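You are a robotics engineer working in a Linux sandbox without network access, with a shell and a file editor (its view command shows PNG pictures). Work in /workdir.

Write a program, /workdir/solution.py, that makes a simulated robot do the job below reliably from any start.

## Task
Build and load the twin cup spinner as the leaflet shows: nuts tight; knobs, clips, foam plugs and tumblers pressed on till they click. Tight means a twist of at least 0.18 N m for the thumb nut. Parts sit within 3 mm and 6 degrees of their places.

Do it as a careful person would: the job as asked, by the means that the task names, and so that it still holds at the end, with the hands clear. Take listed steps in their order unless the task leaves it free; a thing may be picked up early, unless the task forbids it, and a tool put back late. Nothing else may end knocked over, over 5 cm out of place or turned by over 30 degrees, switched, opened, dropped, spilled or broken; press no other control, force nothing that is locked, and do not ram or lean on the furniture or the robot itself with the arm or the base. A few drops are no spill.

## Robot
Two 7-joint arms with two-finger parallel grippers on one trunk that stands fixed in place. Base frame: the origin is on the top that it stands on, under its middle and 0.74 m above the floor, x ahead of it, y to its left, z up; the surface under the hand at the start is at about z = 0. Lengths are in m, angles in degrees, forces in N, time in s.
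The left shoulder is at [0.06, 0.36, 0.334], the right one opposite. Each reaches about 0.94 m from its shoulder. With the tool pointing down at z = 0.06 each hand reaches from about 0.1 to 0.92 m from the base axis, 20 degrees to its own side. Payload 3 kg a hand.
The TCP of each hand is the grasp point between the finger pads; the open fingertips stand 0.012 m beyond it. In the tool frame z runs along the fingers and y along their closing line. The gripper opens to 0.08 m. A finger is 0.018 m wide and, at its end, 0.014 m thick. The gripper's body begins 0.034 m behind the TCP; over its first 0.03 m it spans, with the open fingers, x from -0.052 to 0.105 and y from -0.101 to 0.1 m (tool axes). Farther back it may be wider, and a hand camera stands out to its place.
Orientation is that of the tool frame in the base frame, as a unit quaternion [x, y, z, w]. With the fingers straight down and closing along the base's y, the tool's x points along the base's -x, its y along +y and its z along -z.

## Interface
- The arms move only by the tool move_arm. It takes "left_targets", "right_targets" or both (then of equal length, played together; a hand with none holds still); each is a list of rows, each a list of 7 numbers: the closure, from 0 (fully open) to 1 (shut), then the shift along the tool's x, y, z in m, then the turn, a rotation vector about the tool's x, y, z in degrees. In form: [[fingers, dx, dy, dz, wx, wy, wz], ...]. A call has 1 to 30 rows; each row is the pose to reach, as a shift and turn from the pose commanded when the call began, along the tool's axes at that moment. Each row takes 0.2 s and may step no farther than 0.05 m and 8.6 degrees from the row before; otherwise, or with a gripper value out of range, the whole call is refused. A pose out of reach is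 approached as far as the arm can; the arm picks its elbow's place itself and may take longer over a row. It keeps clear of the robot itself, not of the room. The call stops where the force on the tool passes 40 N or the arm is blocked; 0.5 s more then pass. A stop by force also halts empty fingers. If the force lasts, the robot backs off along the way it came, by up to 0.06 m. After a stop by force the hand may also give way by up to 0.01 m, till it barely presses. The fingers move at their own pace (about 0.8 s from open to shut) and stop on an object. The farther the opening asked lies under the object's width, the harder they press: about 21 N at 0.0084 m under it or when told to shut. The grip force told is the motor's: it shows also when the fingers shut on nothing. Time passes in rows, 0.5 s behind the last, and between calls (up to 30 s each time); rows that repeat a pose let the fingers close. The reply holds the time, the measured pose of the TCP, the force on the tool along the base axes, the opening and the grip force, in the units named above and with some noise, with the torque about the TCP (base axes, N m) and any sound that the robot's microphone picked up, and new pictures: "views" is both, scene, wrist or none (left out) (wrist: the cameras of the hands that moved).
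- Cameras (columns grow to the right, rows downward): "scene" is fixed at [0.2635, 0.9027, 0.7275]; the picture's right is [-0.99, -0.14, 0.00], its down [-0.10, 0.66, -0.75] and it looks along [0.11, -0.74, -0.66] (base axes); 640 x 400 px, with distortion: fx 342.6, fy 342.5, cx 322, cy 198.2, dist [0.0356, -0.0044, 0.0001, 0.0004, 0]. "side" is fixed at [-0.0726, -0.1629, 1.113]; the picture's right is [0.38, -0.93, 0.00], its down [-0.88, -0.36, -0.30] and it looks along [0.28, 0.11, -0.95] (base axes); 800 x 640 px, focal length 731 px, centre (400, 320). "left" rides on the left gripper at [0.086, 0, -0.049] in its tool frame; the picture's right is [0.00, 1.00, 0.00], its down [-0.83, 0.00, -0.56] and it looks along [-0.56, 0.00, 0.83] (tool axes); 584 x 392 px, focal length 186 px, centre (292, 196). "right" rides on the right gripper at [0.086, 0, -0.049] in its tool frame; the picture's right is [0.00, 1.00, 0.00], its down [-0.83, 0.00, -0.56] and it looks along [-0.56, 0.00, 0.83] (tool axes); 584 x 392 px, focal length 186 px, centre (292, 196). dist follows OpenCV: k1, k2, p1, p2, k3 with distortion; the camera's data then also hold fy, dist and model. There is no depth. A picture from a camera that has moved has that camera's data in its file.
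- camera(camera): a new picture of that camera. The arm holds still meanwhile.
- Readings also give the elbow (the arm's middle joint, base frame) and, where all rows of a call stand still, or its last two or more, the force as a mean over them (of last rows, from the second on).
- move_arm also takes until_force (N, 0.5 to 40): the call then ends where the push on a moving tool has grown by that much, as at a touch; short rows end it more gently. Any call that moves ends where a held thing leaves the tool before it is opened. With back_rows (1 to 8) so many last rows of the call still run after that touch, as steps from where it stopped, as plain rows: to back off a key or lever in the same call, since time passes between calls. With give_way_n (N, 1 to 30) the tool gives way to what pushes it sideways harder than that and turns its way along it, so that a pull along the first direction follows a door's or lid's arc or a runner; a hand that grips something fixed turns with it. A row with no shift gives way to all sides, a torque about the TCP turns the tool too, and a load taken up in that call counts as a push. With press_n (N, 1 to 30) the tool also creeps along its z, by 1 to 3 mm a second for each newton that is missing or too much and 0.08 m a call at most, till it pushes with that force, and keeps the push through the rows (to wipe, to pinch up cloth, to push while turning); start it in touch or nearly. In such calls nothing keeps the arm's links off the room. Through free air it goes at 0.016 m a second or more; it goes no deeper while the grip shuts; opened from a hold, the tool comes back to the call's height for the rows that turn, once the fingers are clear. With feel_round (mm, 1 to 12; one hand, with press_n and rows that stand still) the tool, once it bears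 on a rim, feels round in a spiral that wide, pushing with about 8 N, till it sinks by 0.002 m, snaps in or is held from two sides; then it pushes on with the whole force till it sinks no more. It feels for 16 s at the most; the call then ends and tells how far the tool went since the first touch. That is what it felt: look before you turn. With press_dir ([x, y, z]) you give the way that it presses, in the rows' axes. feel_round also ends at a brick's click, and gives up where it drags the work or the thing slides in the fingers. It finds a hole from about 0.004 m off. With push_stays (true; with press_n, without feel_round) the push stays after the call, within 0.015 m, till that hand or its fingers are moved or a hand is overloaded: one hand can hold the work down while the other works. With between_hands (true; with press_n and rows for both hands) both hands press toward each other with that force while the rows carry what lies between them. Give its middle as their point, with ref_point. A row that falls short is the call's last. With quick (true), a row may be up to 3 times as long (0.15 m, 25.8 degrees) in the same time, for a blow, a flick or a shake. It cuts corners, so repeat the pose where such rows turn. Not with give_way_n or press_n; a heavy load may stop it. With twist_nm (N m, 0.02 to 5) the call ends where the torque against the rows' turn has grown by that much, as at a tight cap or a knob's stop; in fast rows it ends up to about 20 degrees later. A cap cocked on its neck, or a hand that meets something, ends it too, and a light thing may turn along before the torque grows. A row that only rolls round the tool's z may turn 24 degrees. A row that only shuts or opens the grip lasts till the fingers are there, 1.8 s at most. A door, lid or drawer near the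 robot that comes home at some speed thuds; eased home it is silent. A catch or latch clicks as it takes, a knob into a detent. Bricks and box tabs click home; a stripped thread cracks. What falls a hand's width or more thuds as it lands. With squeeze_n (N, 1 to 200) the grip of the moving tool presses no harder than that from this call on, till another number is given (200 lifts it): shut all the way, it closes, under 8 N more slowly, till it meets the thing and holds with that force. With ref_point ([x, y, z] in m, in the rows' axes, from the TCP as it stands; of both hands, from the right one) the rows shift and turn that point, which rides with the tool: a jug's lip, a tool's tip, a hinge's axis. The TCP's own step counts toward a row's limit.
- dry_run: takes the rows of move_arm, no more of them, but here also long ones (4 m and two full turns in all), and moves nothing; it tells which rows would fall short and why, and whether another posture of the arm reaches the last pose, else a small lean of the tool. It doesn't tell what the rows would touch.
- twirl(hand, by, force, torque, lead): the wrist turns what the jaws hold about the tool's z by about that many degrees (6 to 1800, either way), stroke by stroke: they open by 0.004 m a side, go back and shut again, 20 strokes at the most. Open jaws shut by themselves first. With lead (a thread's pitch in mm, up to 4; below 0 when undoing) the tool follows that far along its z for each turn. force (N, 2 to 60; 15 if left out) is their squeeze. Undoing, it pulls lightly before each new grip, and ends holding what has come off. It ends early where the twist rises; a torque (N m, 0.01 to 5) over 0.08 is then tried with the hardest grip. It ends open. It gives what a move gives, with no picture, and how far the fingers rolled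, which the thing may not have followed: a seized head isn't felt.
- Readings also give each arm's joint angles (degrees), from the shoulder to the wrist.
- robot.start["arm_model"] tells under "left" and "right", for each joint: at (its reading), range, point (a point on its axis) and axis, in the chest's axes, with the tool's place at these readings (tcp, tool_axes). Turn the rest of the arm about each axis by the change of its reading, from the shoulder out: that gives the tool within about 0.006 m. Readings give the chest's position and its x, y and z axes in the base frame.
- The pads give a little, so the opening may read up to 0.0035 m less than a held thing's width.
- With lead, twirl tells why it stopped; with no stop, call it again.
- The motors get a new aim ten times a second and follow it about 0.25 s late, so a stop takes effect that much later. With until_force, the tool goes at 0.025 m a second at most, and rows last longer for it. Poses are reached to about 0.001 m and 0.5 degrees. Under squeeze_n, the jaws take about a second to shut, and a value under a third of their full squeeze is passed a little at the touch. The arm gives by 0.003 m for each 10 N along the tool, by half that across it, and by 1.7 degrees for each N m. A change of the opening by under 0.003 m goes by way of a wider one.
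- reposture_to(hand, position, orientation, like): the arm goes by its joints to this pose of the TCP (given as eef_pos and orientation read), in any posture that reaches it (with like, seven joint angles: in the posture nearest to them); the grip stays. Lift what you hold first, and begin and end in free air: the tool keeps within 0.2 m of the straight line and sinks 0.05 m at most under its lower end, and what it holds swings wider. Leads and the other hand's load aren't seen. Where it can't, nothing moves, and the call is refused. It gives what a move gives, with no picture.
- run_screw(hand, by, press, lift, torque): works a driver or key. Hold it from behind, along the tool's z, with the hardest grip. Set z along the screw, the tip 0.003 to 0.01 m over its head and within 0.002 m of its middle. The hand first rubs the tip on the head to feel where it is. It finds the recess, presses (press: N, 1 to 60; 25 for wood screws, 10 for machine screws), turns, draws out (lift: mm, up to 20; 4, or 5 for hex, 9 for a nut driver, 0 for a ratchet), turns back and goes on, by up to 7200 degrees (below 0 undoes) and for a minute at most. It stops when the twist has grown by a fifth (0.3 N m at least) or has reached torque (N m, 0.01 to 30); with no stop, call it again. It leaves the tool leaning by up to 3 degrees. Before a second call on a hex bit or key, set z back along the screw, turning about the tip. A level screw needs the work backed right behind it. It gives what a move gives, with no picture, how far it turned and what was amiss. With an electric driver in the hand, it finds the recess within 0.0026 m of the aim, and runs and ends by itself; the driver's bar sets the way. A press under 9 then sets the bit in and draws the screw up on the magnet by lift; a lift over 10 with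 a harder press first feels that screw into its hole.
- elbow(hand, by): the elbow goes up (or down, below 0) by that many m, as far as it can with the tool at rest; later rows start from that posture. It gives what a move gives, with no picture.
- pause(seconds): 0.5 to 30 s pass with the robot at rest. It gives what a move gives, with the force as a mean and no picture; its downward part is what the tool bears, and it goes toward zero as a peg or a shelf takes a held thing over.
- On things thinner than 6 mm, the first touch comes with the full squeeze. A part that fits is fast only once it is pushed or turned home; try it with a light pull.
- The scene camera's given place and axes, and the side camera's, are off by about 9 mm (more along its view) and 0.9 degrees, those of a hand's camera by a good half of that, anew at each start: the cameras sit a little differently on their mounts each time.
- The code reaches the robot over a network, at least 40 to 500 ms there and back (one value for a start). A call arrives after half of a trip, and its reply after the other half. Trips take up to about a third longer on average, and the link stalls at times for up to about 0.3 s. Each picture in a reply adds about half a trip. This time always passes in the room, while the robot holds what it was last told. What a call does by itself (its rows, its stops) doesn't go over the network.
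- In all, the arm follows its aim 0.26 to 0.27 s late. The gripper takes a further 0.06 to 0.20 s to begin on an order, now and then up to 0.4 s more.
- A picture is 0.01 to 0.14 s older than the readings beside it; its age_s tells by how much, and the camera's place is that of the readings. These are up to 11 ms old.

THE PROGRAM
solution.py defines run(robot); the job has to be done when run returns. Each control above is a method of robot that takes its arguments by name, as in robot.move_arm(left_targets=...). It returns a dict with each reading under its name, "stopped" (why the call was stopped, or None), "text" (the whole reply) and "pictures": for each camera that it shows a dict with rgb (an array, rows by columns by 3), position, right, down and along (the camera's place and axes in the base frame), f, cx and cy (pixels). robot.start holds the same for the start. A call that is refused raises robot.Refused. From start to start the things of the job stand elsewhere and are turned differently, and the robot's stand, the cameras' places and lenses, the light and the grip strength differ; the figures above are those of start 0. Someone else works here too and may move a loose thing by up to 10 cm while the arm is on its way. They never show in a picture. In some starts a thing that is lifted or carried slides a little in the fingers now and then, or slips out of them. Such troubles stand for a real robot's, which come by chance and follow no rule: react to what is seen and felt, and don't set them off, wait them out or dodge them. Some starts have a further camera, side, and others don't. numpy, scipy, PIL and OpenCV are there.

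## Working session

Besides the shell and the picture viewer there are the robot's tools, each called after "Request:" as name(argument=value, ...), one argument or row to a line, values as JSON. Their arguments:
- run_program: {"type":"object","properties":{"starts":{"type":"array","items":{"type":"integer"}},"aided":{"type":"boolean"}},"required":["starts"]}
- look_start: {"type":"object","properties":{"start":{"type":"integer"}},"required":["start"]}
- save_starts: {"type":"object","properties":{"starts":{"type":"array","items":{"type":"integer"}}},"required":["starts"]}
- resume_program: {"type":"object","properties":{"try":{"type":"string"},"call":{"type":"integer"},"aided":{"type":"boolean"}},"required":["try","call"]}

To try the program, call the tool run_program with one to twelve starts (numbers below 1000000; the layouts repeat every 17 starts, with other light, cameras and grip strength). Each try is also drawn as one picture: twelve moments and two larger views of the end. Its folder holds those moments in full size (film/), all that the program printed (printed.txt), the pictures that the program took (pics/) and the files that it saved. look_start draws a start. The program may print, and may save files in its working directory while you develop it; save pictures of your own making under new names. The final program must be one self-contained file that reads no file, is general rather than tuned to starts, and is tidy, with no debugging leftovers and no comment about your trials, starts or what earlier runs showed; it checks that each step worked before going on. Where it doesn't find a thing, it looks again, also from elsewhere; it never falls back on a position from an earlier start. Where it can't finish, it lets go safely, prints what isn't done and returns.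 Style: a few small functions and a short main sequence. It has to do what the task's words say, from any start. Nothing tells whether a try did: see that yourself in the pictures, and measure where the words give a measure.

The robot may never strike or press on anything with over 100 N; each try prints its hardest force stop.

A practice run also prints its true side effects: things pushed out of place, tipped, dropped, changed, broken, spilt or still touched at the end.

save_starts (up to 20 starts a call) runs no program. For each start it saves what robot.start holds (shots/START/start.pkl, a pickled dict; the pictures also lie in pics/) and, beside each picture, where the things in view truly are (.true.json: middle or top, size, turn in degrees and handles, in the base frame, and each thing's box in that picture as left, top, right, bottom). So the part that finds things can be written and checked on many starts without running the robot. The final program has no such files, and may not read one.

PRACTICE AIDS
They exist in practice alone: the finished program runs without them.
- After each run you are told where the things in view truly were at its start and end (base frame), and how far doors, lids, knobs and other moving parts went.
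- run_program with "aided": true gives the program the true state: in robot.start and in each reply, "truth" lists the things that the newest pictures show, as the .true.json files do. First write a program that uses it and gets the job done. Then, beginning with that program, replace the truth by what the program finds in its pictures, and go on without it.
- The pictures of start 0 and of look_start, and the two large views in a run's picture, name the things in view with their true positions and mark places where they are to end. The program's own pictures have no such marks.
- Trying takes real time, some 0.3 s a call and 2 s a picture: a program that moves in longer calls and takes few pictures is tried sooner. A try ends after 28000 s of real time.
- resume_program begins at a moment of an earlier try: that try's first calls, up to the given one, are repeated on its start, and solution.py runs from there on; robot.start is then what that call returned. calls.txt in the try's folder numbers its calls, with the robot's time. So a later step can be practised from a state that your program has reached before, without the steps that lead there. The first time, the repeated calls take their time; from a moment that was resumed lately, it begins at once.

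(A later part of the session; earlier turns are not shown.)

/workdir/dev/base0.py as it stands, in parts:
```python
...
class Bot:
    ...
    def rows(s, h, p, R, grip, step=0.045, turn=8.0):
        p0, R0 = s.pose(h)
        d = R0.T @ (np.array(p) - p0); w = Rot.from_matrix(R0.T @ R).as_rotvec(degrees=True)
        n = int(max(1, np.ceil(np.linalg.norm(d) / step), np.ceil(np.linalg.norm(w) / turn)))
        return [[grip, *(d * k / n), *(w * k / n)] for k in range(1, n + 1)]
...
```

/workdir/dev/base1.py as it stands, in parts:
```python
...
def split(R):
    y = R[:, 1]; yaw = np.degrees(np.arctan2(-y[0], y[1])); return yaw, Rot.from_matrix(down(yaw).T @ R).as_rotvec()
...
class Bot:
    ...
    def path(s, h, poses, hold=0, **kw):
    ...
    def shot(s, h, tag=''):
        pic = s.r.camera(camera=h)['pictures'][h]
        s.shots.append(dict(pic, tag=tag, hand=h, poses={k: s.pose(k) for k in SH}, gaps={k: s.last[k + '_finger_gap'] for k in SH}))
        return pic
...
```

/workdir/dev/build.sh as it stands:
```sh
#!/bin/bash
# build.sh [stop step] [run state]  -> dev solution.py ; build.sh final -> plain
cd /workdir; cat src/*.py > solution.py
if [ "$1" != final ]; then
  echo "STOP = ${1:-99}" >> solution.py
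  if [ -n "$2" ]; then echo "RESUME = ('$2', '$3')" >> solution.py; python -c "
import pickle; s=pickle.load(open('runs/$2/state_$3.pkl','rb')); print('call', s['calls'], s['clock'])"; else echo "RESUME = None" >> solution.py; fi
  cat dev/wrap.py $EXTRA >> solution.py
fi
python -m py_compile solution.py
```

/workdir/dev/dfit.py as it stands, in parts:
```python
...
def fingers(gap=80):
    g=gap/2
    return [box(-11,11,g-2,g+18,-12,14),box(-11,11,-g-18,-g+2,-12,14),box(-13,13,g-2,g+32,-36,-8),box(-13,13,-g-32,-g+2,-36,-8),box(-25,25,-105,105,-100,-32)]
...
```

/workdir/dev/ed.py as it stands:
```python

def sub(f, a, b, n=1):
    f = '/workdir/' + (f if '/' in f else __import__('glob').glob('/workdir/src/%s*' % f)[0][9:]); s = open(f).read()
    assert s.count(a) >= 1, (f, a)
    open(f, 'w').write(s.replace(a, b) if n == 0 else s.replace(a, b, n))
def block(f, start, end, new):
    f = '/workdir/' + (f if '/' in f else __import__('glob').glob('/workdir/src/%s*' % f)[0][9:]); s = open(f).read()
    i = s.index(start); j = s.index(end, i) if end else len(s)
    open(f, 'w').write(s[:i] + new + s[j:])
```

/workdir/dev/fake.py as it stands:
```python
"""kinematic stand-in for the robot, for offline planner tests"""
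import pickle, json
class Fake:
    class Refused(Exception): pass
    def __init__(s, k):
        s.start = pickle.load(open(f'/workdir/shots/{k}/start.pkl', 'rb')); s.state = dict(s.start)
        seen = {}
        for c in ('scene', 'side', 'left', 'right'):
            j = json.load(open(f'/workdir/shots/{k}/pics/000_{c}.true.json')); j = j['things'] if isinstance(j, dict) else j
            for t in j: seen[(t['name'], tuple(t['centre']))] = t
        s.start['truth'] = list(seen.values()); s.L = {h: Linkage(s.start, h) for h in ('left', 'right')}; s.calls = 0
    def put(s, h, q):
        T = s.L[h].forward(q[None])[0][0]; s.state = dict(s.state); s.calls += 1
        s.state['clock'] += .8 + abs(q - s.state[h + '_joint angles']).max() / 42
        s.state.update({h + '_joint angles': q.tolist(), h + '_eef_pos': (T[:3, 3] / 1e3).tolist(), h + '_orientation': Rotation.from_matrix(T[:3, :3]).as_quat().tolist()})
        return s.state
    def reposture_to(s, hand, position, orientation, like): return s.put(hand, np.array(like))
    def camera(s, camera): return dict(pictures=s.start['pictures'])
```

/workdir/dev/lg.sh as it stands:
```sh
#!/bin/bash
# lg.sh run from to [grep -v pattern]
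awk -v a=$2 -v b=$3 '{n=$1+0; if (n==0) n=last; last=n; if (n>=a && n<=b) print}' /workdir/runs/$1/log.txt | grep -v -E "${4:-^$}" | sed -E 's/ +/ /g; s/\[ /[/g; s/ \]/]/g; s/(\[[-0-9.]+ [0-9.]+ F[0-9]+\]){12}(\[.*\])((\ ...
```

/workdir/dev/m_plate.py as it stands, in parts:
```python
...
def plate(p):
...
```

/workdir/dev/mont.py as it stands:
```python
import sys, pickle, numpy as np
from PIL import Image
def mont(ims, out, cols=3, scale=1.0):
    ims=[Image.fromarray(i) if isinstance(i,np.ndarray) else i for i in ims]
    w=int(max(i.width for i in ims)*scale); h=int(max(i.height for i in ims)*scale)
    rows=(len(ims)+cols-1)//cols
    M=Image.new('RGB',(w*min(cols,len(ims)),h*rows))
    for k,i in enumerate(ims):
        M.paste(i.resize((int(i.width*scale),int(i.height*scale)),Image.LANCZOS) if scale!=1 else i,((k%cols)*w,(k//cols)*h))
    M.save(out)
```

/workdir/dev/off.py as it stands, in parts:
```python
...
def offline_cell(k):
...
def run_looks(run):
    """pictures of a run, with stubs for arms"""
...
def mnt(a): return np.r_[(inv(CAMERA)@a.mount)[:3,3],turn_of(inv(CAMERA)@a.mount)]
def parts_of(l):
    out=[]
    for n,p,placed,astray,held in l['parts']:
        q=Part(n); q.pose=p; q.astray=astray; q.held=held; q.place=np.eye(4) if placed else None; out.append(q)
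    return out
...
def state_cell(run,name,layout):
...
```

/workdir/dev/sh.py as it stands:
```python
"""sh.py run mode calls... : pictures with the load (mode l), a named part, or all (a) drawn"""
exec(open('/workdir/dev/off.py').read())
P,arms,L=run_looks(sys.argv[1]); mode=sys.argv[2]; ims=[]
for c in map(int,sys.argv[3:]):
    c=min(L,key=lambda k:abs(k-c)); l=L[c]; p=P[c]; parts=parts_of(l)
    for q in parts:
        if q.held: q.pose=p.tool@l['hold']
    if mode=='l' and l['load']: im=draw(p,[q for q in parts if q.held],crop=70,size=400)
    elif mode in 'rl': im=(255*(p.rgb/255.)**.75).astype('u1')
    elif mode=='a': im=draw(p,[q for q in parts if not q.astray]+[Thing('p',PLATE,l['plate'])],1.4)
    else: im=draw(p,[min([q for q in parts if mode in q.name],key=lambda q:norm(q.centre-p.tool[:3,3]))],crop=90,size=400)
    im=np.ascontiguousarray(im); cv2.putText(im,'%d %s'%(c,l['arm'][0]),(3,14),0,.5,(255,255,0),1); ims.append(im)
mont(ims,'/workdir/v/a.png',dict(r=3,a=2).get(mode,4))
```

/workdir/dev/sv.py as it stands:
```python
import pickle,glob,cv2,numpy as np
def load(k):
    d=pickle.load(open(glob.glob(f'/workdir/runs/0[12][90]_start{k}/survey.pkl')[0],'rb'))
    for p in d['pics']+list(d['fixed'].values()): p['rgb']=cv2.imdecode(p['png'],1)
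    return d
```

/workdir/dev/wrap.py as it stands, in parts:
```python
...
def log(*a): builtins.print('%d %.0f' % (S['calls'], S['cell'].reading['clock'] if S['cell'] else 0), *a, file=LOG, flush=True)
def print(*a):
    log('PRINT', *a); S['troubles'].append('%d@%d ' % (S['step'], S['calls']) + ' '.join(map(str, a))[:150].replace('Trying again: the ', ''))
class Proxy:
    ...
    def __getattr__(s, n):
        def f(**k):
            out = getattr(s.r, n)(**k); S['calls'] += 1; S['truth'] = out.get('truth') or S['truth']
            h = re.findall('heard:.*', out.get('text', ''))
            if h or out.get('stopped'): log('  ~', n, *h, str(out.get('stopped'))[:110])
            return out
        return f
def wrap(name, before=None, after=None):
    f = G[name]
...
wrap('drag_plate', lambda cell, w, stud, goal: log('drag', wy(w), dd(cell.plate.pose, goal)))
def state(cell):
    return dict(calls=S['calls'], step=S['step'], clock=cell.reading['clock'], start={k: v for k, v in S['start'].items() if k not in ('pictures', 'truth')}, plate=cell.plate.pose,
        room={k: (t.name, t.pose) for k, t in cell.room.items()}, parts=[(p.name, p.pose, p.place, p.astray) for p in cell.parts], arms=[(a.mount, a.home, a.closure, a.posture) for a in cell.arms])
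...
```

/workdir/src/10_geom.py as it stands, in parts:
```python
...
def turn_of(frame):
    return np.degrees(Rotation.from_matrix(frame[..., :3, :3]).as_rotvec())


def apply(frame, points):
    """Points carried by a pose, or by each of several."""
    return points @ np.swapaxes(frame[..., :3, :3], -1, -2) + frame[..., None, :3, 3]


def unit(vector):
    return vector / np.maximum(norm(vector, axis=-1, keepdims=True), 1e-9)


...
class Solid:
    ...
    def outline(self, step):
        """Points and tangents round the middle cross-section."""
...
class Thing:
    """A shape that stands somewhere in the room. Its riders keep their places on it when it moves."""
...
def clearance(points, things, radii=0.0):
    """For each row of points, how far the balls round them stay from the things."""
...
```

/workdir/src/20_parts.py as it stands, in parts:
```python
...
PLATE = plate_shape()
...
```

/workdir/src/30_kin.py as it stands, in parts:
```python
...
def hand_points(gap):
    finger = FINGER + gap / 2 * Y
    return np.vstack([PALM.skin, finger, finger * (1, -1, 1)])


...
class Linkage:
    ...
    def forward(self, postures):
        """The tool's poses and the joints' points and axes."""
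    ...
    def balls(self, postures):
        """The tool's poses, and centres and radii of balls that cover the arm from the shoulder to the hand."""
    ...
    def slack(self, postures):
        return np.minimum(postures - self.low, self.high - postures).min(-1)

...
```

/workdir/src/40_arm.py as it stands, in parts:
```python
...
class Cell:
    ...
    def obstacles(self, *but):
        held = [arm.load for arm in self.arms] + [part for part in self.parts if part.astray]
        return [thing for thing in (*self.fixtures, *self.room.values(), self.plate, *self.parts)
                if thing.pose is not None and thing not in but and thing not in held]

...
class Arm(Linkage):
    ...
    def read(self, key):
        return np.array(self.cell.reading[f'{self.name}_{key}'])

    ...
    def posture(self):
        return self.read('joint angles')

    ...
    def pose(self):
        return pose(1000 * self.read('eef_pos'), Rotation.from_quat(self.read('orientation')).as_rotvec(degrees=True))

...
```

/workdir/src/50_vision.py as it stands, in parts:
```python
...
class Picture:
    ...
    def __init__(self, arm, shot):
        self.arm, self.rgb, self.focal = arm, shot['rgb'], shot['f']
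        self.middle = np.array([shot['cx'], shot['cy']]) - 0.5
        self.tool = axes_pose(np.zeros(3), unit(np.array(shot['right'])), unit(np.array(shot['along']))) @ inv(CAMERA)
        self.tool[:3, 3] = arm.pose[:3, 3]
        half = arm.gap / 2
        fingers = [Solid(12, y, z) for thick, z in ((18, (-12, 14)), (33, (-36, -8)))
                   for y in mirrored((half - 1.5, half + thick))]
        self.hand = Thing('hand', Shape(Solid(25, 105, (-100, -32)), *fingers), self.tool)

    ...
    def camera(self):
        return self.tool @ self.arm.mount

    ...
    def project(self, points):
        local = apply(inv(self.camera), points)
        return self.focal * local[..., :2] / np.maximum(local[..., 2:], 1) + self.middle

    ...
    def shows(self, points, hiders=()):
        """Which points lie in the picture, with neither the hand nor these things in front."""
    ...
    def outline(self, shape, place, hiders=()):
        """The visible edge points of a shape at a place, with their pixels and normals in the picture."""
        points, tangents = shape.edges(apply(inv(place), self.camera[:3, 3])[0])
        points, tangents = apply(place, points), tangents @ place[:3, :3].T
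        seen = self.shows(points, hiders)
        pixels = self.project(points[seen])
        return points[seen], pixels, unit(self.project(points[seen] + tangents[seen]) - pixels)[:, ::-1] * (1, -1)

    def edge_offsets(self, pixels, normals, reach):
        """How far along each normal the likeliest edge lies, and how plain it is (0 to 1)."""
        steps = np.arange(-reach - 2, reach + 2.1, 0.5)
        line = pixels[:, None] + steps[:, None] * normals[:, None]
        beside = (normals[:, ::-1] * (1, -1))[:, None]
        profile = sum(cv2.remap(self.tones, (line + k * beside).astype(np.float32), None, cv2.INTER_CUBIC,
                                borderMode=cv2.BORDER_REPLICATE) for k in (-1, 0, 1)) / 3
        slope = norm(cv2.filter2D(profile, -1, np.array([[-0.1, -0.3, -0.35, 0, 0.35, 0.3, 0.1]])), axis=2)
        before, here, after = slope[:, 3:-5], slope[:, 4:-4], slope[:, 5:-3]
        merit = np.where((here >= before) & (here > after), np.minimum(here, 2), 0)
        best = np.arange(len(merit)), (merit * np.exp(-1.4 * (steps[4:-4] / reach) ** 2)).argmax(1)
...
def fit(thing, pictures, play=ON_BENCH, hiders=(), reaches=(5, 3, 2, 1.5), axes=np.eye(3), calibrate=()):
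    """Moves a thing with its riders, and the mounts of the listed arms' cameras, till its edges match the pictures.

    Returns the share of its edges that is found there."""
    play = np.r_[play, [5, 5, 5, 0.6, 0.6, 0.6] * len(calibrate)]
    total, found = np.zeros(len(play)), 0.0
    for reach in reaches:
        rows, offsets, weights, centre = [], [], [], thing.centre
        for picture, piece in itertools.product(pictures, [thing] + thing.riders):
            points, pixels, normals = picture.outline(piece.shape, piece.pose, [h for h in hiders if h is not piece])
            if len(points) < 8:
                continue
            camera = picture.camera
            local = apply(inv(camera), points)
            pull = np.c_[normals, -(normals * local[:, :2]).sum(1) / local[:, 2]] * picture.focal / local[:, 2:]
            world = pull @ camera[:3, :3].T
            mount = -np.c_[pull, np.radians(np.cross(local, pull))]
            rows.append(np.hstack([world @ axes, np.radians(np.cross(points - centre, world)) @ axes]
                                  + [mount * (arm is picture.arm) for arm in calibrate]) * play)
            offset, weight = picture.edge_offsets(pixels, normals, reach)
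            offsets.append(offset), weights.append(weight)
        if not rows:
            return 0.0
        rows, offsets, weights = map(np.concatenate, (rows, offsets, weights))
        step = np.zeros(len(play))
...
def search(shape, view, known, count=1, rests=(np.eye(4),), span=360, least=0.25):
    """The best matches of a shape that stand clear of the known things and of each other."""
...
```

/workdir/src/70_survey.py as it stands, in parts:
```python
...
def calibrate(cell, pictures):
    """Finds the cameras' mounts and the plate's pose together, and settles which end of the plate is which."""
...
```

View /workdir/v/a.png

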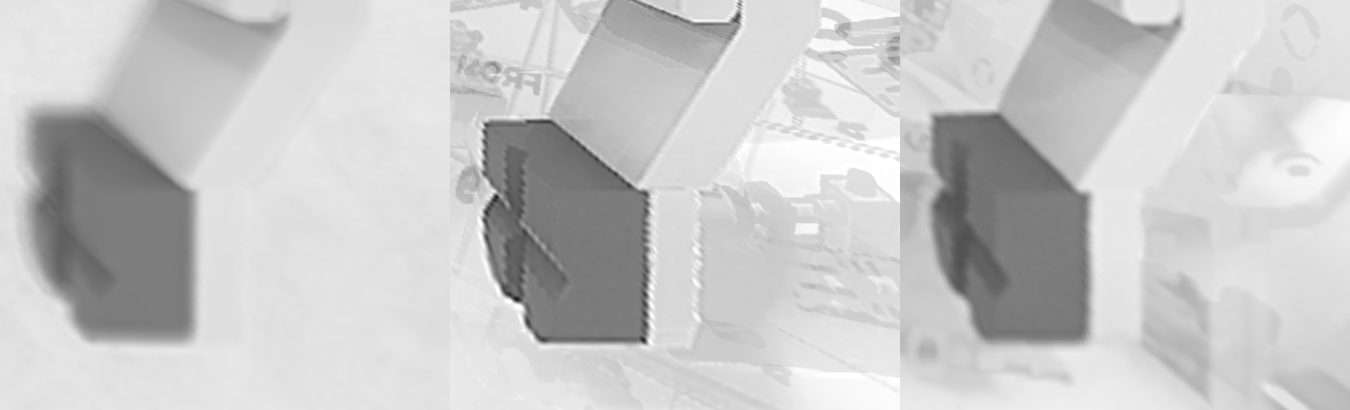

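```bash
cd /workdir && python - <<'EOF'
exec(open('dev/ed.py').read())
sub('50', '''        seen = self.shows(points, hiders)
        pixels = self.project(points[seen])
        return points[seen], pixels, unit(self.project(points[seen] + tangents[seen]) - pixels)[:, ::-1] * (1, -1)
''', '''        seen = self.shows(points, hiders)
        return self.trace(points[seen], tangents[seen])

    def pads(self):
        """The same for the sharp edges of the dark pads on the hand's own fingers."""
        points = np.array([(9, y, 8.95) for y in np.arange(1.5, 8, 0.5)] + [(9, 9.35, z) for z in np.arange(-4.5, 8)])
        points, tangents = points + self.gap / 2 * Y, np.where(points[:, 2:] > 8, Y, Z)
        return self.trace(apply(self.tool, np.vstack([points, points * (1, -1, 1)])),
                          np.vstack([tangents, tangents]) @ self.tool[:3, :3].T)

    def trace(self, points, tangents):
        pixels = self.project(points)
        return points, pixels, unit(self.project(points + tangents) - pixels)[:, ::-1] * (1, -1)
''')
sub('50', "self.arm, self.rgb, self.focal = arm, shot['rgb'], shot['f']", "self.arm, self.gap, self.rgb, self.focal = arm, arm.gap, shot['rgb'], shot['f']")
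sub('50', '''        for picture, piece in itertools.product(pictures, [thing] + thing.riders):
            points, pixels, normals = picture.outline(piece.shape, piece.pose, [h for h in hiders if h is not piece])
            if len(points) < 8:
''', '''        for picture, piece in itertools.product(pictures, [thing] + thing.riders + [None] * bool(calibrate and reach < 6)):
            points, pixels, normals = picture.pads() if piece is None else picture.outline(
                piece.shape, piece.pose, [hider for hider in hiders if hider is not piece])
            if len(points) < 8:
''')
sub('50', "            world = pull @ camera[:3, :3].T\n", "            world = pull @ camera[:3, :3].T * (piece is not None)\n")
EOF
cat > /tmp/f3.py <<'EOF'
exec(open('/workdir/dev/off.py').read())
# plate error of single close pictures under the old and the new calibration
E={0:[],1:[]}
for run in sorted(os.path.basename(r) for r in glob.glob('/workdir/runs/02[59]_*')):
    P,arms,L=run_looks(run); lg=open(f'/workdir/runs/{run}/log.txt').read(); m=re.search(r'(\d+) \d+ calibrated (\d) \[(.*?)\].*?true\[(.*?)\]',lg); c0=int(m[1])
    close=[P[c] for c in L if c<=c0][-int(m[2]):]; st=pickle.load(open(f'/workdir/runs/{run}/state_00.pkl','rb')); true=pose(np.array(m[4].split(),float))@st['plate']
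    calls=[c for c in sorted({int(m) for m in re.findall(r'^(\d+) \d+   plate',lg,re.M)}&set(L)) if L[c]['load'] in('motor','bridge')][:9]
    if 'drag' in lg: calls=[]
    class C: pass
    cell=C(); cell.arms=list(arms.values()); cell.plate=Thing('plate',PLATE,st['plate']); out=[]
    for new in (0,1):
        if new: calibrate(cell,close)
        e=[]
        for c in calls:
            l=L[c]; ps=parts_of(l); p=P[c]
            for q in ps:
                if q.held: q.pose=p.tool@l['hold']
            t=Thing('p',PLATE,true); fit(t,[p],(4,4,.7,0,0,2),ps,(3,2,1.5)); e.append((t.pose-true)[:3,3])
        E[new]+=e; out.append('%s rms %s'%((cell.plate.pose-true)[:2,3].round(1),np.sqrt(np.mean(np.square(e),0)).round(2) if e else ''))
    print(run,*out,*[mnt(a).round(1) for a in cell.arms])
for k in E: print(np.sqrt(np.mean(np.square(E[k]),0)),np.mean(E[k],0))
EOF
OMP_NUM_THREADS=1 python /tmp/f3.py
```

```text
025_start18 [ 0.4 -0.1] rms  [ 0.4 -0.1] rms  [ 2.4 -1.1  6.  -0.1  0.2 -0.1] [ 4.6  0.6  4.9 -0.1 -0.2 -0.7]
025_start20 [0.2 0.6] rms  [0.2 0.6] rms  [-4.3 -0.1 -0.3 -0.2 -0.1  0.3] [-3.2 -0.4 -9.  -0.2 -0.  -0.3]
025_start21 [ 0.3 -1. ] rms [0.49 0.91 0.16] [ 0.4 -1. ] rms [0.37 0.6  0.25] [ 1.9  0.  -1.6  0.1 -0.2 -0.4] [-4.   1.1  2.2 -0.2 -0.6  0.4]
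025_start27 [0.1 0.5] rms [0.41 0.42 0.22] [0.1 0.3] rms [0.41 0.45 0.27] [-2.2  2.1  2.5  0.1 -0.  -0.1] [ 2.9 -3.4  3.7  0.2 -0.4 -0. ]
029_start21 [ 0.2 -1.2] rms [0.57 0.81 0.47] [ 0.3 -1.2] rms [0.6  0.82 0.16] [ 1.8  0.  -1.6  0.1 -0.1 -0.4] [-4.1  1.1  2.1 -0.2 -0.6  0.4]
029_start26 [ 0.2 -0.9] rms [0.27 0.59 0.51] [ 0.1 -1. ] rms [0.3  0.77 0.15] [-4.9  1.5 -2.7  0.5  0.1 -0.5] [ -2.3   0.1 -11.6   0.7  -0.5  -0.3]
029_start27 [0.  0.3] rms [0.14 0.36 0.19] [0.  0.2] rms [0.18 0.26 0.25] [-2.   2.1  2.5  0.1 -0.1 -0.1] [ 2.9 -3.4  3.8  0.2 -0.4 -0. ]
029_start33 [0.2 0.4] rms [0.31 0.32 0.13] [0.2 0.4] rms [0.19 0.54 0.27] [  5.6  -5.8 -10.3  -0.7   0.6  -0.3] [ 2.3 -2.2 -3.8  0.  -0.2  0.1]
[0.39 0.61 0.32] [ 0.18 -0.17  0.14]
[0.37 0.6  0.23] [ 0.14 -0.17  0.03]
```

```bash
cd /workdir && W=420 dev/lg.sh 029_start33 305 365 '<|walls' | tail -12; grep -A3 -E "^3[0-6][0-9] [0-9]+ +(strokes|plate)" runs/029_start33/log.txt | head -0; echo; W=300 dev/lg.sh 029_start21 290 545 '<|walls|plate \[|hold' | head -70
```

```text
306 798 mounted
306 798 == step 6 tighten cpu 65
306 798 strokes nut right cost 69 tilt 18 gap 32 width 25 at [0. 0. 21.5] sweep 45
309 805 plate [0.1 0.2 0.0/0.1] fit [0.2 0.4 0.3/0.1] found 0.75 true[0.4 0.2 0.0]
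[0.00 24.7 F6][0.00 25.4 F2][-0.01 25.4 F4][-0.05 24.7 F2][-0.01 24.8 F3][0.00 25.2 F3][0.01 25.2 F5][-0.01 24.6 F1]319 849 plate [-0.1 0.2 0.0/-0.1] fit [-0.2 0.4 0.3/-0.2] found 0.59 true[0.4 0.0 0.0]
[-0.03 25.3 F1][-0.02 25.3 F2][0.00 25.3 F4][-0.06 24.5 F4][0.00 25.0 F1][0.01 25.5 F3][0.02 25.4 F3][-0.01 24.4 F1]328 888 plate [0.0 0.1 0.0/-0.1] fit [0.1 0.2 0.2/-0.1] found 0.56 true[0.4 -0.1 0.0]
[-0.06 25.2 F3][-0.03 25.3 F3][0.00 25.0 F1][-0.02 24.5 F2][0.00 25.1 F4][-0.01 25.3 F4][0.01 24.9 F3][-0.02 24.6 F2]337 928 plate [-0.1 0.0 0.0/-0.0] fit [-0.3 0.1 0.2/-0.0] found 0.57 true[0.5 -0.1 0.0]
[-0.04 25.1 F3][0.01 25.7 F1][0.04 25.3 F5][-0.02 24.3 F2][-0.02 25.2 F2][-0.03 25.5 F1][-0.02 24.9 F2][-0.02 24.4 F2]346 967 plate [-0.0 0.1 0.0/-0.0] fit [-0.0 0.1 0.3/-0.0] found 0.57 true[0.5 -0.2 0.0]
[0.00 25.2 F3][0.03 25.3 F2][0.03 25.0 F2][-0.01 24.2 F5][0.04 25.2 F3][0.02 25.8 F3][0.00 24.6 F1][-0.04 24.3 F1]355 1007 plate [-0.1 -0.1 0.0/-0.0] fit [-0.2 -0.1 0.4/-0.0] found 0.58 true[-0.4 -0.1 0.0]
[0.00 25.1 F2][-0.01 25.5 F7][-0.01 25.5 F10][0.02 24.4 F15][-0.05 24.3 F10][-0.02 24.4 F14]362 1037 ~ move_arm stopped in row 14 (right hand): the force on the tool passed its limit at 40 N (the readings are from after th
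362 1041 PRINT Trying again: the right arm stopped: stopped in row 14 (right hand): the force on the tool passed its limit at 40 N (the readings are from after the stop); the commanded pose is now the measured one
364 1044 strokes nut left cost 53 tilt -18 gap 32 width 25 at [0. 0. 21.5] sweep 45

329 768 take nut left cost 0 tilt -18 gap 41 width 25 at [0. 0. 21.5]
335 782 spot nut [-0.6 0.2 0.0/-0.1] like 0.85 fit [-1.2 0.5 0.1/-0.3] 
337 785 spot nut [-0.3 0.1 0.0/-0.1] like 0.8 fit [-0.5 0.2 0.5/-0.2] 
341 790 taken gap 24.8 grip 30.1 F [0.4 -0.4 0.2] slid [0.2 0. 0.]
341 790 mount nut left cost 23 tilt -18 gap 32 width 25 at [0. 0. 21.5]
354 808 push 4 left 0.2 side [0.3 -0.3 0.] F [-1.5 -0.5 3.5] T [2. -1. -2.] 
355 810 push 4 left 0.2 side [0.3 -0.3 0.] F [-1.2 0. 3.3] T [3. 1. -1.] 
360 815 confirm nut [1.4 0.9] 0.73 
360 815 mounted
360 815 == step 5 tighten cpu 72
360 815 strokes nut left cost 54 tilt -27 gap 32 width 25 at [0. 0. 18.] sweep 75
[0.04 25.4 F7][0.18 25.4 F6][0.14 25.4 F4][0.04 25.5 F4]422 1174 PRINT Trying again: the nut does not get tight
424 1178 strokes nut left cost 106 tilt -27 gap 32 width 25 at [0. 0. 18.] sweep 75
428 1182 ~ move_arm stopped in row 5 (left hand): the force on the tool changed by as much as was asked; the commanded pose now li
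428 1188 PRINT Trying again: the left hand met something
429 1189 strokes nut right cost 78 tilt 54 gap 32 width 25 at [0. 0. 21.5] sweep 75
[0.09 25.1 F4][0.11 24.9 F3][0.04 25.0 F4][0.09 25.0 F5][0.06 25.0 F2][0.10 25.0 F3][0.16 25.0 F1][0.28 25.0 F5]447 1266 == step 6 install nut cpu 82
447 1266 take nut right cost 4 tilt 36 gap 41 width 25 at [0. 0. 21.5]
450 1272 spot nut [0.3 -0.3 0.0/-0.2] like 0.95 fit [0.6 -0.6 0.2/-0.4] 
452 1274 spot nut [-0.0 -0.1 0.0/-0.3] like 0.93 fit [-0.0 -0.3 0.2/-0.7] 
456 1278 taken gap 24.2 grip 30.1 F [-0.3 0. -0.1] slid [-1. 0. -0.4]
456 1278 mount nut right cost 48 tilt 36 gap 32 width 25 at [0. 0. 21.5]
464 1294 push 4 left 0.7 side [0.1 -0.1 0.] F [-1. -1.4 4.7] T [-4. 1. 2.] 
465 1296 push 4 left 0.7 side [0.1 -0.1 0.] F [-1.2 -0.9 4.] T [-8. -2. 3.] 
470 1301 confirm nut [0.8 1.] 0.74 
470 1301 mounted
470 1301 == step 6 tighten cpu 88
470 1301 strokes nut right cost 77 tilt 18 gap 32 width 25 at [0. 0. 21.5] sweep 45
[-0.01 24.5 F1][0.04 24.5 F7][-0.01 24.9 F5][-0.02 25.3 F4]497 1415 ~ move_arm stopped in row 3 (right hand): the force on the tool passed its limit at 40 N (the readings are from after the
497 1417 PRINT Trying again: the right arm stopped: stopped in row 3 (right hand): the force on the tool passed its limit at 40 N (the readings are from after the stop); the commanded pose is now the measured one
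498 1419 PRINT Trying again: the right arm fell short
498 1419 strokes nut right cost 74 tilt -18 gap 32 width 25 at [0. 0. 21.5] sweep 45
[0.00 25.3 F9][-0.01 24.9 F11][-0.02 24.2 F10][-0.01 25.1 F7][0.28 24.1 F12]537 1586 == step 7 install knob cpu 101
537 1586 take knob right cost 3 tilt 0 gap 37 width 21 at [0. 0. 22.]
540 1595 spot knob [0.4 0.1 0.0/0.0] like 0.96 fit [0.9 0.1 -0.1/0.1] true[-0.4 0.1 0.0]
542 1600 spot knob [0.0 0.0 0.0/-0.0] like 0.0 fit [-1.1 0.9 0.0/0.0] true[44.6 -36.9 0.0]
542 1600 PRINT Trying again: the knob is not where it was
543 1602 seek knob [394.4 -153.1 9.]
```

```bash
cd /workdir && W=420 dev/lg.sh 029_start21 361 447 '<|walls' | cut -c1-330;  W=420 dev/lg.sh 029_start21 471 498 '<|walls' | cut -c1-330; OMP_NUM_THREADS=1 python dev/sh.py 029_start21 r 363 400 418 473 483 492
```

```text
363 820 plate [-0.0 -0.0 0.0/0.0] fit [-0.1 -0.1 0.2/0.0] found 0.75 true[0.4 -0.1 0.0]
[0.02 25.4 F7][0.00 25.4 F4][0.01 25.2 F3][0.00 24.9 F4][-0.02 24.5 F4][-0.01 24.7 F3][-0.05 24.7 F6][-0.02 25.0 F6]373 875 plate [0.2 0.6 0.0/0.0] fit [0.4 1.2 1.2/0.1] found 0.61 true[0.2 0.4 0.0]
[0.02 25.2 F6][-0.04 25.3 F2][0.00 25.3 F3][-0.03 25.2 F2][0.00 25.3 F6][0.02 24.4 F4][0.00 24.5 F4][-0.01 24.5 F5]382 929 plate [-0.4 0.0 0.0/-0.0] fit [-0.8 0.0 0.9/-0.0] found 0.57 true[0.6 0.3 0.0]
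[-0.03 24.7 F3][-0.03 24.7 F2][-0.02 24.7 F4][-0.03 24.8 F2][-0.03 25.1 F4][-0.02 24.9 F4][0.01 25.1 F3][-0.06 25.1 F1]391 982 plate [0.3 0.5 0.0/0.1] fit [0.6 1.0 1.4/0.1] found 0.60 true[0.3 -0.2 0.0]
[-0.01 25.1 F5][-0.04 24.7 F3][0.02 24.3 F4][0.00 24.3 F6][0.18 24.3 F4][-0.04 25.0 F4][-0.06 25.0 F6][0.08 25.0 F4]400 1036 plate [-0.0 0.0 0.0/0.1] fit [-0.0 0.1 0.7/0.2] found 0.57 true[0.3 -0.2 0.0]
[0.05 25.1 F3][0.07 25.1 F6][0.04 25.1 F3][0.08 25.1 F4][0.05 25.1 F6][0.08 25.1 F10][0.08 25.4 F6][0.11 25.4 F3]409 1090 plate [-0.1 0.4 0.0/-0.0] fit [-0.2 0.7 0.8/-0.1] found 0.56 true[0.4 -0.6 0.0]
[0.08 25.4 F8][0.18 25.4 F7][0.02 25.4 F7][0.10 25.4 F3][0.17 25.4 F9][0.05 25.4 F5][0.04 25.4 F7][0.14 25.4 F8]418 1145 plate [0.0 0.3 0.0/-0.2] fit [0.0 0.7 1.0/-0.4] found 0.57 true[0.4 0.1 0.0]
[0.04 25.4 F7][0.18 25.4 F6][0.14 25.4 F4][0.04 25.5 F4]422 1174 PRINT Trying again: the nut does not get tight
424 1178 strokes nut left cost 106 tilt -27 gap 32 width 25 at [0. 0. 18.] sweep 75
427 1182 plate [0.1 -0.3 0.0/-0.1] fit [0.2 -0.6 0.3/-0.2] found 0.70 true[0.3 0.4 0.0]
428 1182 ~ move_arm stopped in row 5 (left hand): the force on the tool changed by as much as was asked; the commanded pose now li
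428 1188 PRINT Trying again: the left hand met something
429 1189 strokes nut right cost 78 tilt 54 gap 32 width 25 at [0. 0. 21.5] sweep 75
436 1206 plate [0.1 0.3 0.0/-0.1] fit [0.1 0.5 0.1/-0.3] found 0.76 true[0.2 0.1 0.0]
[0.09 25.1 F4][0.11 24.9 F3][0.04 25.0 F4][0.09 25.0 F5][0.06 25.0 F2][0.10 25.0 F3][0.16 25.0 F1][0.28 25.0 F5]447 1266 == step 6 install nut cpu 82
447 1266 take nut right cost 4 tilt 36 gap 41 width 25 at [0. 0. 21.5]
473 1309 plate [-0.0 -0.0 0.0/0.0] fit [-0.1 -0.0 0.2/0.0] found 0.77 true[0.6 0.6 0.0]
[0.02 25.4 F5][-0.01 24.4 F4][-0.01 25.2 F3][-0.01 25.8 F4][-0.02 25.0 F3][-0.03 24.4 F4][0.02 25.0 F5][0.00 25.5 F4]483 1354 plate [-0.1 0.2 0.0/-0.0] fit [-0.2 0.4 -0.0/-0.0] found 0.61 true[-0.3 0.4 0.0]
[0.01 25.1 F1][0.03 24.4 F3][0.01 25.1 F4][0.03 25.2 F3][-0.02 24.7 F3][-0.03 24.6 F3][0.00 25.0 F4][-0.02 25.2 F2]492 1394 plate [-0.1 0.0 0.0/-0.0] fit [-0.2 0.0 -0.1/-0.0] found 0.56 true[-0.2 0.4 0.0]
[-0.01 24.5 F1][0.04 24.5 F7][-0.01 24.9 F5][-0.02 25.3 F4]497 1415 ~ move_arm stopped in row 3 (right hand): the force on the tool passed its limit at 40 N (the readings are from after the
497 1417 PRINT Trying again: the right arm stopped: stopped in row 3 (right hand): the force on the tool passed its limit at 40 N (the readings are from after the stop); the commanded pose is now the measured one
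498 1419 PRINT Trying again: the right arm fell short
498 1419 strokes nut right cost 74 tilt -18 gap 32 width 25 at [0. 0. 21.5] sweep 45
```

View /workdir/v/a.png

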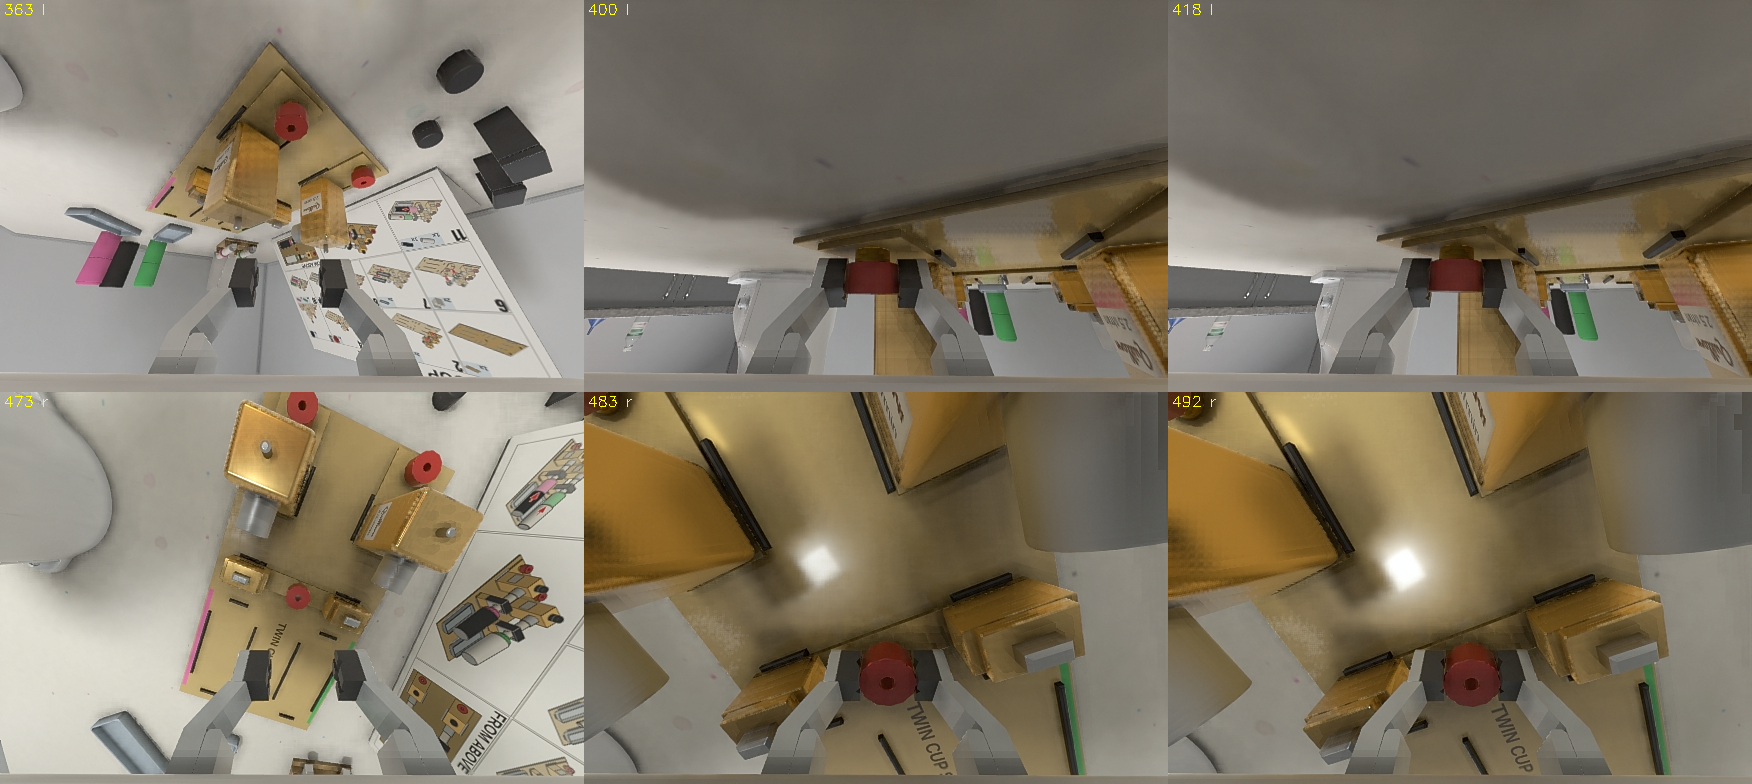

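```bash
cd /workdir && cat > /tmp/q.py <<'EOF'
exec(open('/workdir/dev/off.py').read())
run=sys.argv[1]; L={l['call']:l for l in pickle.load(open(f'/workdir/runs/{run}/looks.pkl','rb'))}; cell=state_cell(run,sys.argv[2],int(run.split('start')[1])%17)
for c in L:
    if int(sys.argv[3])<=c<=int(sys.argv[4]):
        l=L[c]; a=[a for a in cell.arms if a.name==l['arm']][0]; q=l['q'][None]; H=apply(l['tool'],hand_points(l['gap']))
        near=min((clearance(H[None],[t])[0],t.name) for t in cell.obstacles() if t.name not in('nut','plate','bench'))
        tools,b,r=a.balls(q); fold=(cdist(H,b[0,:7])-r[:7]).min(); wr=(cdist(b[0,-9:],b[0,:5])-r[:5]-r[-9:,None]).min(); body=min((clearance(b[:,4:],[t],r[4:])[0],t.name) for t in cell.obstacles())
        print(c,l['arm'],l['q'].round(),'slack %.0f'%a.slack(q)[0],'hand %.0f %s'%near,'body %.0f %s'%body,'fold %.0f %.0f'%(fold,wr),l['tool'][:3,3].round())
print(a.low,a.high)
EOF
export OMP_NUM_THREADS=1; python /tmp/q.py 029_start21 06t 470 535; python /tmp/q.py 029_start33 06t 306 380;  python /tmp/q.py 029_start26 08 430 440; python /tmp/q.py 029_start33 12 570 594
```

```text
470 right [-24.  -8.   2. 159.  30.  60.  24.] slack 15 hand 40 base body 40 base fold 181 -8 [ 350. -404.  150.]
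473 right [-31. -18.  18. 168.  32.  44.  36.] slack 6 hand 40 base body 40 base fold 157 -8 [ 351. -406.  149.]
483 right [-42.  15.  37. 161.  94.   7.  20.] slack 13 hand 3 motor body 40 base fold 168 -8 [ 350. -406.   32.]
492 right [-58.  20.  52. 160.  97.   1.  14.] slack 14 hand 3 motor body 40 base fold 157 -8 [ 351. -406.   32.]
502 right [ -33.  -19.   21.  168.   33.   44. -145.] slack 6 hand 40 base body 40 base fold 154 -8 [ 350. -405.  150.]
512 right [ -44.   16.   39.  161.   98.    7. -163.] slack 13 hand 3 bridge body 40 base fold 164 -8 [ 348. -404.   31.]
521 right [ -65.   24.   57.  160.  100.   -3. -169.] slack 14 hand 4 bridge body 40 base fold 151 -8 [ 347. -404.   33.]
530 right [ -34.   13.   29.  162.   97.   10. -161.] slack 12 hand 4 bridge body 40 base fold 170 -8 [ 346. -403.   33.]
[-164.  -99. -164.    6. -164.  -33. -209.] [164.  99. 164. 174. 164. 179. 119.]
306 right [ 37. -15. -11. 167.  -6.  27.  24.] slack 7 hand 40 base body 40 base fold 198 -8 [ 360. -204.  150.]
309 right [ 36. -13. -14. 164.  28.  34.  59.] slack 10 hand 40 base body 40 base fold 170 -8 [ 361. -204.  150.]
319 right [ 35.  16.  -1. 155. 108.  12.  32.] slack 19 hand 3 motor body 40 base fold 228 -8 [ 361. -203.   33.]
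328 right [ 29.  16.   4. 154. 109.  11.  30.] slack 20 hand 2 motor body 40 base fold 227 -8 [ 361. -203.   32.]
337 right [ 23.  16.  11. 154. 109.   9.  30.] slack 20 hand 3 motor body 40 base fold 221 -8 [ 361. -203.   32.]
346 right [ 13.  17.  20. 153. 112.   6.  26.] slack 21 hand 2 motor body 40 base fold 213 -8 [ 361. -203.   32.]
355 right [ -4.  21.  35. 150. 118.   1.  16.] slack 24 hand 2 motor body 40 base fold 199 -8 [ 361. -203.   32.]
371 left [  22.   54.   55.   86.  -40.   82. -156.] slack 45 hand 40 base body 40 base fold 240 -8 [ 360. -203.  150.]
[-164.  -99. -164.    6. -164.  -33. -209.] [164.  99. 164. 174. 164. 179. 119.]
431 left [  56.   32.   16.  103.   -7.   32. -192.] slack 16 hand 40 base body 40 base fold 278 -8 [ 291. -305.  183.]
433 left [  56.   35.   16.  103.   -8.   30. -191.] slack 18 hand 34 motor body 40 base fold 278 -8 [ 292. -305.  150.]
435 left [  56.   37.   15.  102.   -9.   28. -191.] slack 18 hand 14 motor body 40 base fold 279 -8 [ 291. -305.  128.]
[-164.  -99. -164.    6. -164.  -33. -209.] [164.  99. 164. 174. 164. 179. 119.]
571 right [ 27. -79. -74. 165. -65. 112.  14.] slack 9 hand 40 base body 40 base fold 56 -8 [ 185. -540.  176.]
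573 right [  4.   5. -50. 171. -34.  32. -13.] slack 3 hand 8 pink plug body 40 base fold 140 -8 [ 184. -541.   50.]
575 right [  5.  13. -46. 170. -25.  25. -17.] slack 4 hand -0 tray body 34 green plug fold 156 -8 [ 185. -540.   29.]
[-164.  -99. -164.    6. -164.  -33. -209.] [164.  99. 164. 174. 164. 179. 119.]
```

```bash
cd /workdir && python - <<'EOF'
exec(open('dev/ed.py').read())
sub('dev/wrap.py', "def state(cell):", '''_slide = Arm.slide
def slide(arm, tool, *a, **k):
    q0, t0 = arm.posture, arm.pose
    try: return _slide(arm, tool, *a, **k)
    except Trouble as t:
        if 'short' in str(t):
            st = inv(arm.pose) @ tool; txt = arm.cell.robot.dry_run(**{arm.name + '_targets': [[arm.closure, *(st[:3, 3] / 1000), *turn_of(st)]]})['text']
            log('  SHORT by', (tool - arm.pose)[:3, 3], turn_of(st), 'of', (tool - t0)[:3, 3], 'q', q0.round(), arm.posture.round(), 'F', arm.read('force'), re.sub(r'.*?\\(row', '', txt)[:110])
        raise
Arm.slide = slide
def state(cell):''')
EOF
cat > /tmp/sv.py <<'EOF'
exec(open('/workdir/dev/off.py').read())
cell=offline_cell(21); a=cell.arms[1]
for q in ([-31,-18,18,168,32,44,36],[-42,15,37,161,94,7,20],[-58,20,52,160,97,1,14],[-65,24,57,160,100,-3,-169],[35,16,-1,155,108,12,32],[-4,21,35,150,118,1,16],[22,54,55,86,-40,82,-156],[0,30,0,120,0,40,0],[5,13,-46,170,-25,25,-17]):
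    now,points,axes=a.forward(np.array([q],float)); J=np.dstack([np.cross(axes,now[:,None,:3,3]-points)*np.pi/180,5*axes])[0]; print(q,np.linalg.svd(J)[1])
EOF
OMP_NUM_THREADS=1 python /tmp/sv.py; dev/build.sh 8 029_start26 08
```

```text
[-31, -18, 18, 168, 32, 44, 36] [14.45 10.64  5.41  3.1   2.7   2.3 ]
[-42, 15, 37, 161, 94, 7, 20] [13.79 12.41  7.41  3.17  2.48  0.58]
[-58, 20, 52, 160, 97, 1, 14] [13.24 12.43  7.9   3.21  2.03  0.37]
[-65, 24, 57, 160, 100, -3, -169] [12.97 12.27  8.12  3.23  1.93  0.28]
[35, 16, -1, 155, 108, 12, 32] [14.86 12.56  6.81  3.62  3.1   0.82]
[-4, 21, 35, 150, 118, 1, 16] [14.06 12.99  7.59  3.68  2.63  0.51]
[22, 54, 55, 86, -40, 82, -156] [16.78 14.62  6.97  5.42  4.31  1.76]
[0, 30, 0, 120, 0, 40, 0] [16.86 15.98  6.51  4.84  2.62  2.39]
[5, 13, -46, 170, -25, 25, -17] [14.51 10.72  5.65  3.15  2.23  1.12]
call 415 1177.5
```

Request:
resume_program(
  try="029_start26",
  call=415,
  aided=true,
)

```text
start 26: the program ran to its end; ended at 1222 s after 27 calls; force stops 0; side effects: none; picture: runs/030_start26/film.png
truly, at the start (base frame, m): spinner base plate middle [0.358, -0.41, 0.01], turned -85.0 degrees; support bridge middle [0.297, 0.003, 0.021], turned -97.0 degrees; spinner motor middle [0.163, -0.105, 0.048], turned -79.0 degrees; bearing saddle middle [0.423, -0.035, 0.015], turned -56.0 degrees; drip tray middle [0.141, -0.643, 0.008], turned -56.0 degrees; pink collar arm middle [0.456, -0.755, 0.027], turned 173.0 degrees; spinner motor middle [0.29, -0.11, 0.048], turned -98.0 degrees; bearing saddle middle [0.517, 0.044, 0.015], turned -79.0 degrees; drip tray middle [0.289, -0.711, 0.008], turned -58.0 degrees; green collar arm middle [0.514, -0.762, 0.027], turned -7.0 degrees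; speed knob middle [0.392, -0.158, 0.009], turned -67.0 degrees; keeper clip middle [0.489, -0.177, 0.027], turned -81.0 degrees; pink foam plug middle [0.273, -0.853, 0.064], turned -96.0 degrees; black skinny tumbler middle [0.185, -0.885, 0.065], turned -100.0 degrees; speed knob middle [0.472, -0.087, 0.009], turned -111.0 degrees; keeper clip middle [0.526, -0.084, 0.027], turned -80.0 degrees
truly, at the end (base frame, m): spinner base plate middle [0.358, -0.41, 0.01], turned -86.0 degrees; support bridge middle [0.357, -0.395, 0.028], turned -86.0 degrees; spinner motor middle [0.289, -0.291, 0.055], turned -86.0 degrees; bearing saddle middle [0.423, -0.035, 0.015], turned -56.0 degrees; drip tray middle [0.141, -0.643, 0.008], turned -56.0 degrees; pink collar arm middle [0.456, -0.755, 0.027], turned 173.0 degrees; spinner motor middle [0.41, -0.282, 0.055], turned -86.0 degrees; bearing saddle middle [0.517, 0.044, 0.015], turned -79.0 degrees; drip tray middle [0.289, -0.711, 0.008], turned -58.0 degrees; green collar arm middle [0.514, -0.762, 0.027], turned -7.0 degrees; speed knob middle [0.411, -0.296, 0.102], turned -125.0 degrees; keeper clip middle [0.497, -0.176, 0.027], turned -79.0 degrees; pink foam plug middle [0.273, -0.853, 0.064], turned -96.0 degrees; black skinny tumbler middle [0.185, -0.885, 0.065], turned -100.0 degrees; speed knob middle [0.29, -0.305, 0.102], turned -168.0 degrees; keeper clip middle [0.526, -0.084, 0.027], turned -80.0 degrees
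resumed, posture off by [0.0, 0.0]
ll, *steps[0])
  File "solution.py", line 1751, in g
    try: out = f(*a, **k)
               ~^^^^^^^^^
  File "solution.py", line 1673, in persist
    return action(cell, *arguments)
  File "solution.py", line 1691, in install
    first, way, final = plan_pick(cell, name, goal, entry)
                        ~~~~~~~~~^^^^^^^^^^^^^^^^^^^^^^^^^
  File "solution.py", line 1631, in plan_pick
    holds = usable_grasps(loose[0])
                          ~~~~~^^^
IndexError: list index out of range

step 8 cpu 6 MB 117 | 8@440 left arm fell short
```

```bash
cd /workdir && grep -A1 -B2 SHORT runs/030_start26/log.txt | cut -c1-320
```

```text
436 1216   push 4  left 0.2 side [-1.1  0.3  0. ] F [ 2.5 -1.9  3.6] T [-6. -5.  1.] CLICK
437 1217   push 12  left 0.2 side [-1.1  0.3  0. ] F [-1.  -1.2 11.7] T [-8.  2.  0.] 
440 1220   SHORT by [ 0.3 -1.6  6.4] [-0.5  0.3 -0.2] of [ 0.1  1.3 13.7] q [  56.   38.   15.  103.  -10.   25. -191.] [  57.   37.   14.  104.  -10.   26. -190.] F [0.8 0.6 0.1] every row is in reach
440 1220 PRINT Trying again: the left arm fell short
```

```bash
cd /workdir && python - <<'EOF'
exec(open('dev/ed.py').read())
sub('dev/wrap.py', "            return out\n        return f\n", """            if S.get('verbose') and n == 'move_arm':
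                hand = 'left' if 'left_targets' in k else 'right'; rows = k[hand + '_targets']
                log('    >', len(rows), 'rows to', 1000 * np.array(rows[-1][1:4]), {a: b for a, b in k.items() if 'targets' not in a and 'dir' not in a}, 'at', 1000 * np.array(out[hand + '_eef_pos']), 'F', out[hand + '_force'], 'gap %.1f' % (1000 * out[hand + '_finger_gap']), out['text'].split('clock')[0][:200].replace('\\n', ' '))
            return out
        return f
""")
EOF
echo "S['verbose'] = 1" > /tmp/x.py; EXTRA=/tmp/x.py dev/build.sh 8 029_start26 08
```

```text
call 415 1177.5
```

Request:
resume_program(
  try="029_start26",
  call=415,
)

```text
start 26: the program ran to its end; ended at 1222 s after 27 calls; force stops 0; side effects: none; picture: runs/031_start26/film.png
truly, at the start (base frame, m): spinner base plate middle [0.358, -0.41, 0.01], turned -85.0 degrees; support bridge middle [0.297, 0.003, 0.021], turned -97.0 degrees; spinner motor middle [0.163, -0.105, 0.048], turned -79.0 degrees; bearing saddle middle [0.423, -0.035, 0.015], turned -56.0 degrees; drip tray middle [0.141, -0.643, 0.008], turned -56.0 degrees; pink collar arm middle [0.456, -0.755, 0.027], turned 173.0 degrees; spinner motor middle [0.29, -0.11, 0.048], turned -98.0 degrees; bearing saddle middle [0.517, 0.044, 0.015], turned -79.0 degrees; drip tray middle [0.289, -0.711, 0.008], turned -58.0 degrees; green collar arm middle [0.514, -0.762, 0.027], turned -7.0 degrees; speed knob middle [0.392, -0.158, 0.009], turned -67.0 degrees; keeper clip middle [0.489, -0.177, 0.027], turned -81.0 degrees; pink foam plug middle [0.273, -0.853, 0.064], turned -96.0 degrees; black skinny tumbler middle [0.185, -0.885, 0.065], turned -100.0 degrees; speed knob middle [0.472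, -0.087, 0.009], turned -111.0 degrees; keeper clip middle [0.526, -0.084, 0.027], turned -80.0 degrees
truly, at the end (base frame, m): spinner base plate middle [0.358, -0.41, 0.01], turned -86.0 degrees; support bridge middle [0.357, -0.395, 0.028], turned -86.0 degrees; spinner motor middle [0.289, -0.291, 0.055], turned -86.0 degrees; bearing saddle middle [0.423, -0.035, 0.015], turned -56.0 degrees; drip tray middle [0.141, -0.643, 0.008], turned -56.0 degrees; pink collar arm middle [0.456, -0.755, 0.027], turned 173.0 degrees; spinner motor middle [0.41, -0.283, 0.055], turned -86.0 degrees; bearing saddle middle [0.517, 0.044, 0.015], turned -79.0 degrees; drip tray middle [0.289, -0.711, 0.008], turned -58.0 degrees; green collar arm middle [0.514, -0.762, 0.027], turned -7.0 degrees; speed knob middle [0.411, -0.296, 0.102], turned -125.0 degrees; keeper clip middle [0.497, -0.176, 0.027], turned -79.0 degrees; pink foam plug middle [0.273, -0.853, 0.064], turned -96.0 degrees; black skinny tumbler middle [0.185, -0.885, 0.065], turned -100.0 degrees; speed knob middle [0.29, -0.305, 0.102], turned -168.0 degrees; keeper clip middle [0.526, -0.084, 0.027], turned -80.0 degrees
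resumed, posture off by [0.0, 0.0]
ll, *steps[0])
  File "solution.py", line 1754, in g
    try: out = f(*a, **k)
               ~^^^^^^^^^
  File "solution.py", line 1673, in persist
    return action(cell, *arguments)
  File "solution.py", line 1691, in install
    first, way, final = plan_pick(cell, name, goal, entry)
                        ~~~~~~~~~^^^^^^^^^^^^^^^^^^^^^^^^^
  File "solution.py", line 1631, in plan_pick
    holds = usable_grasps(loose[0])
                          ~~~~~^^^
IndexError: list index out of range

step 8 cpu 5 MB 118 | 8@440 left arm fell short
```

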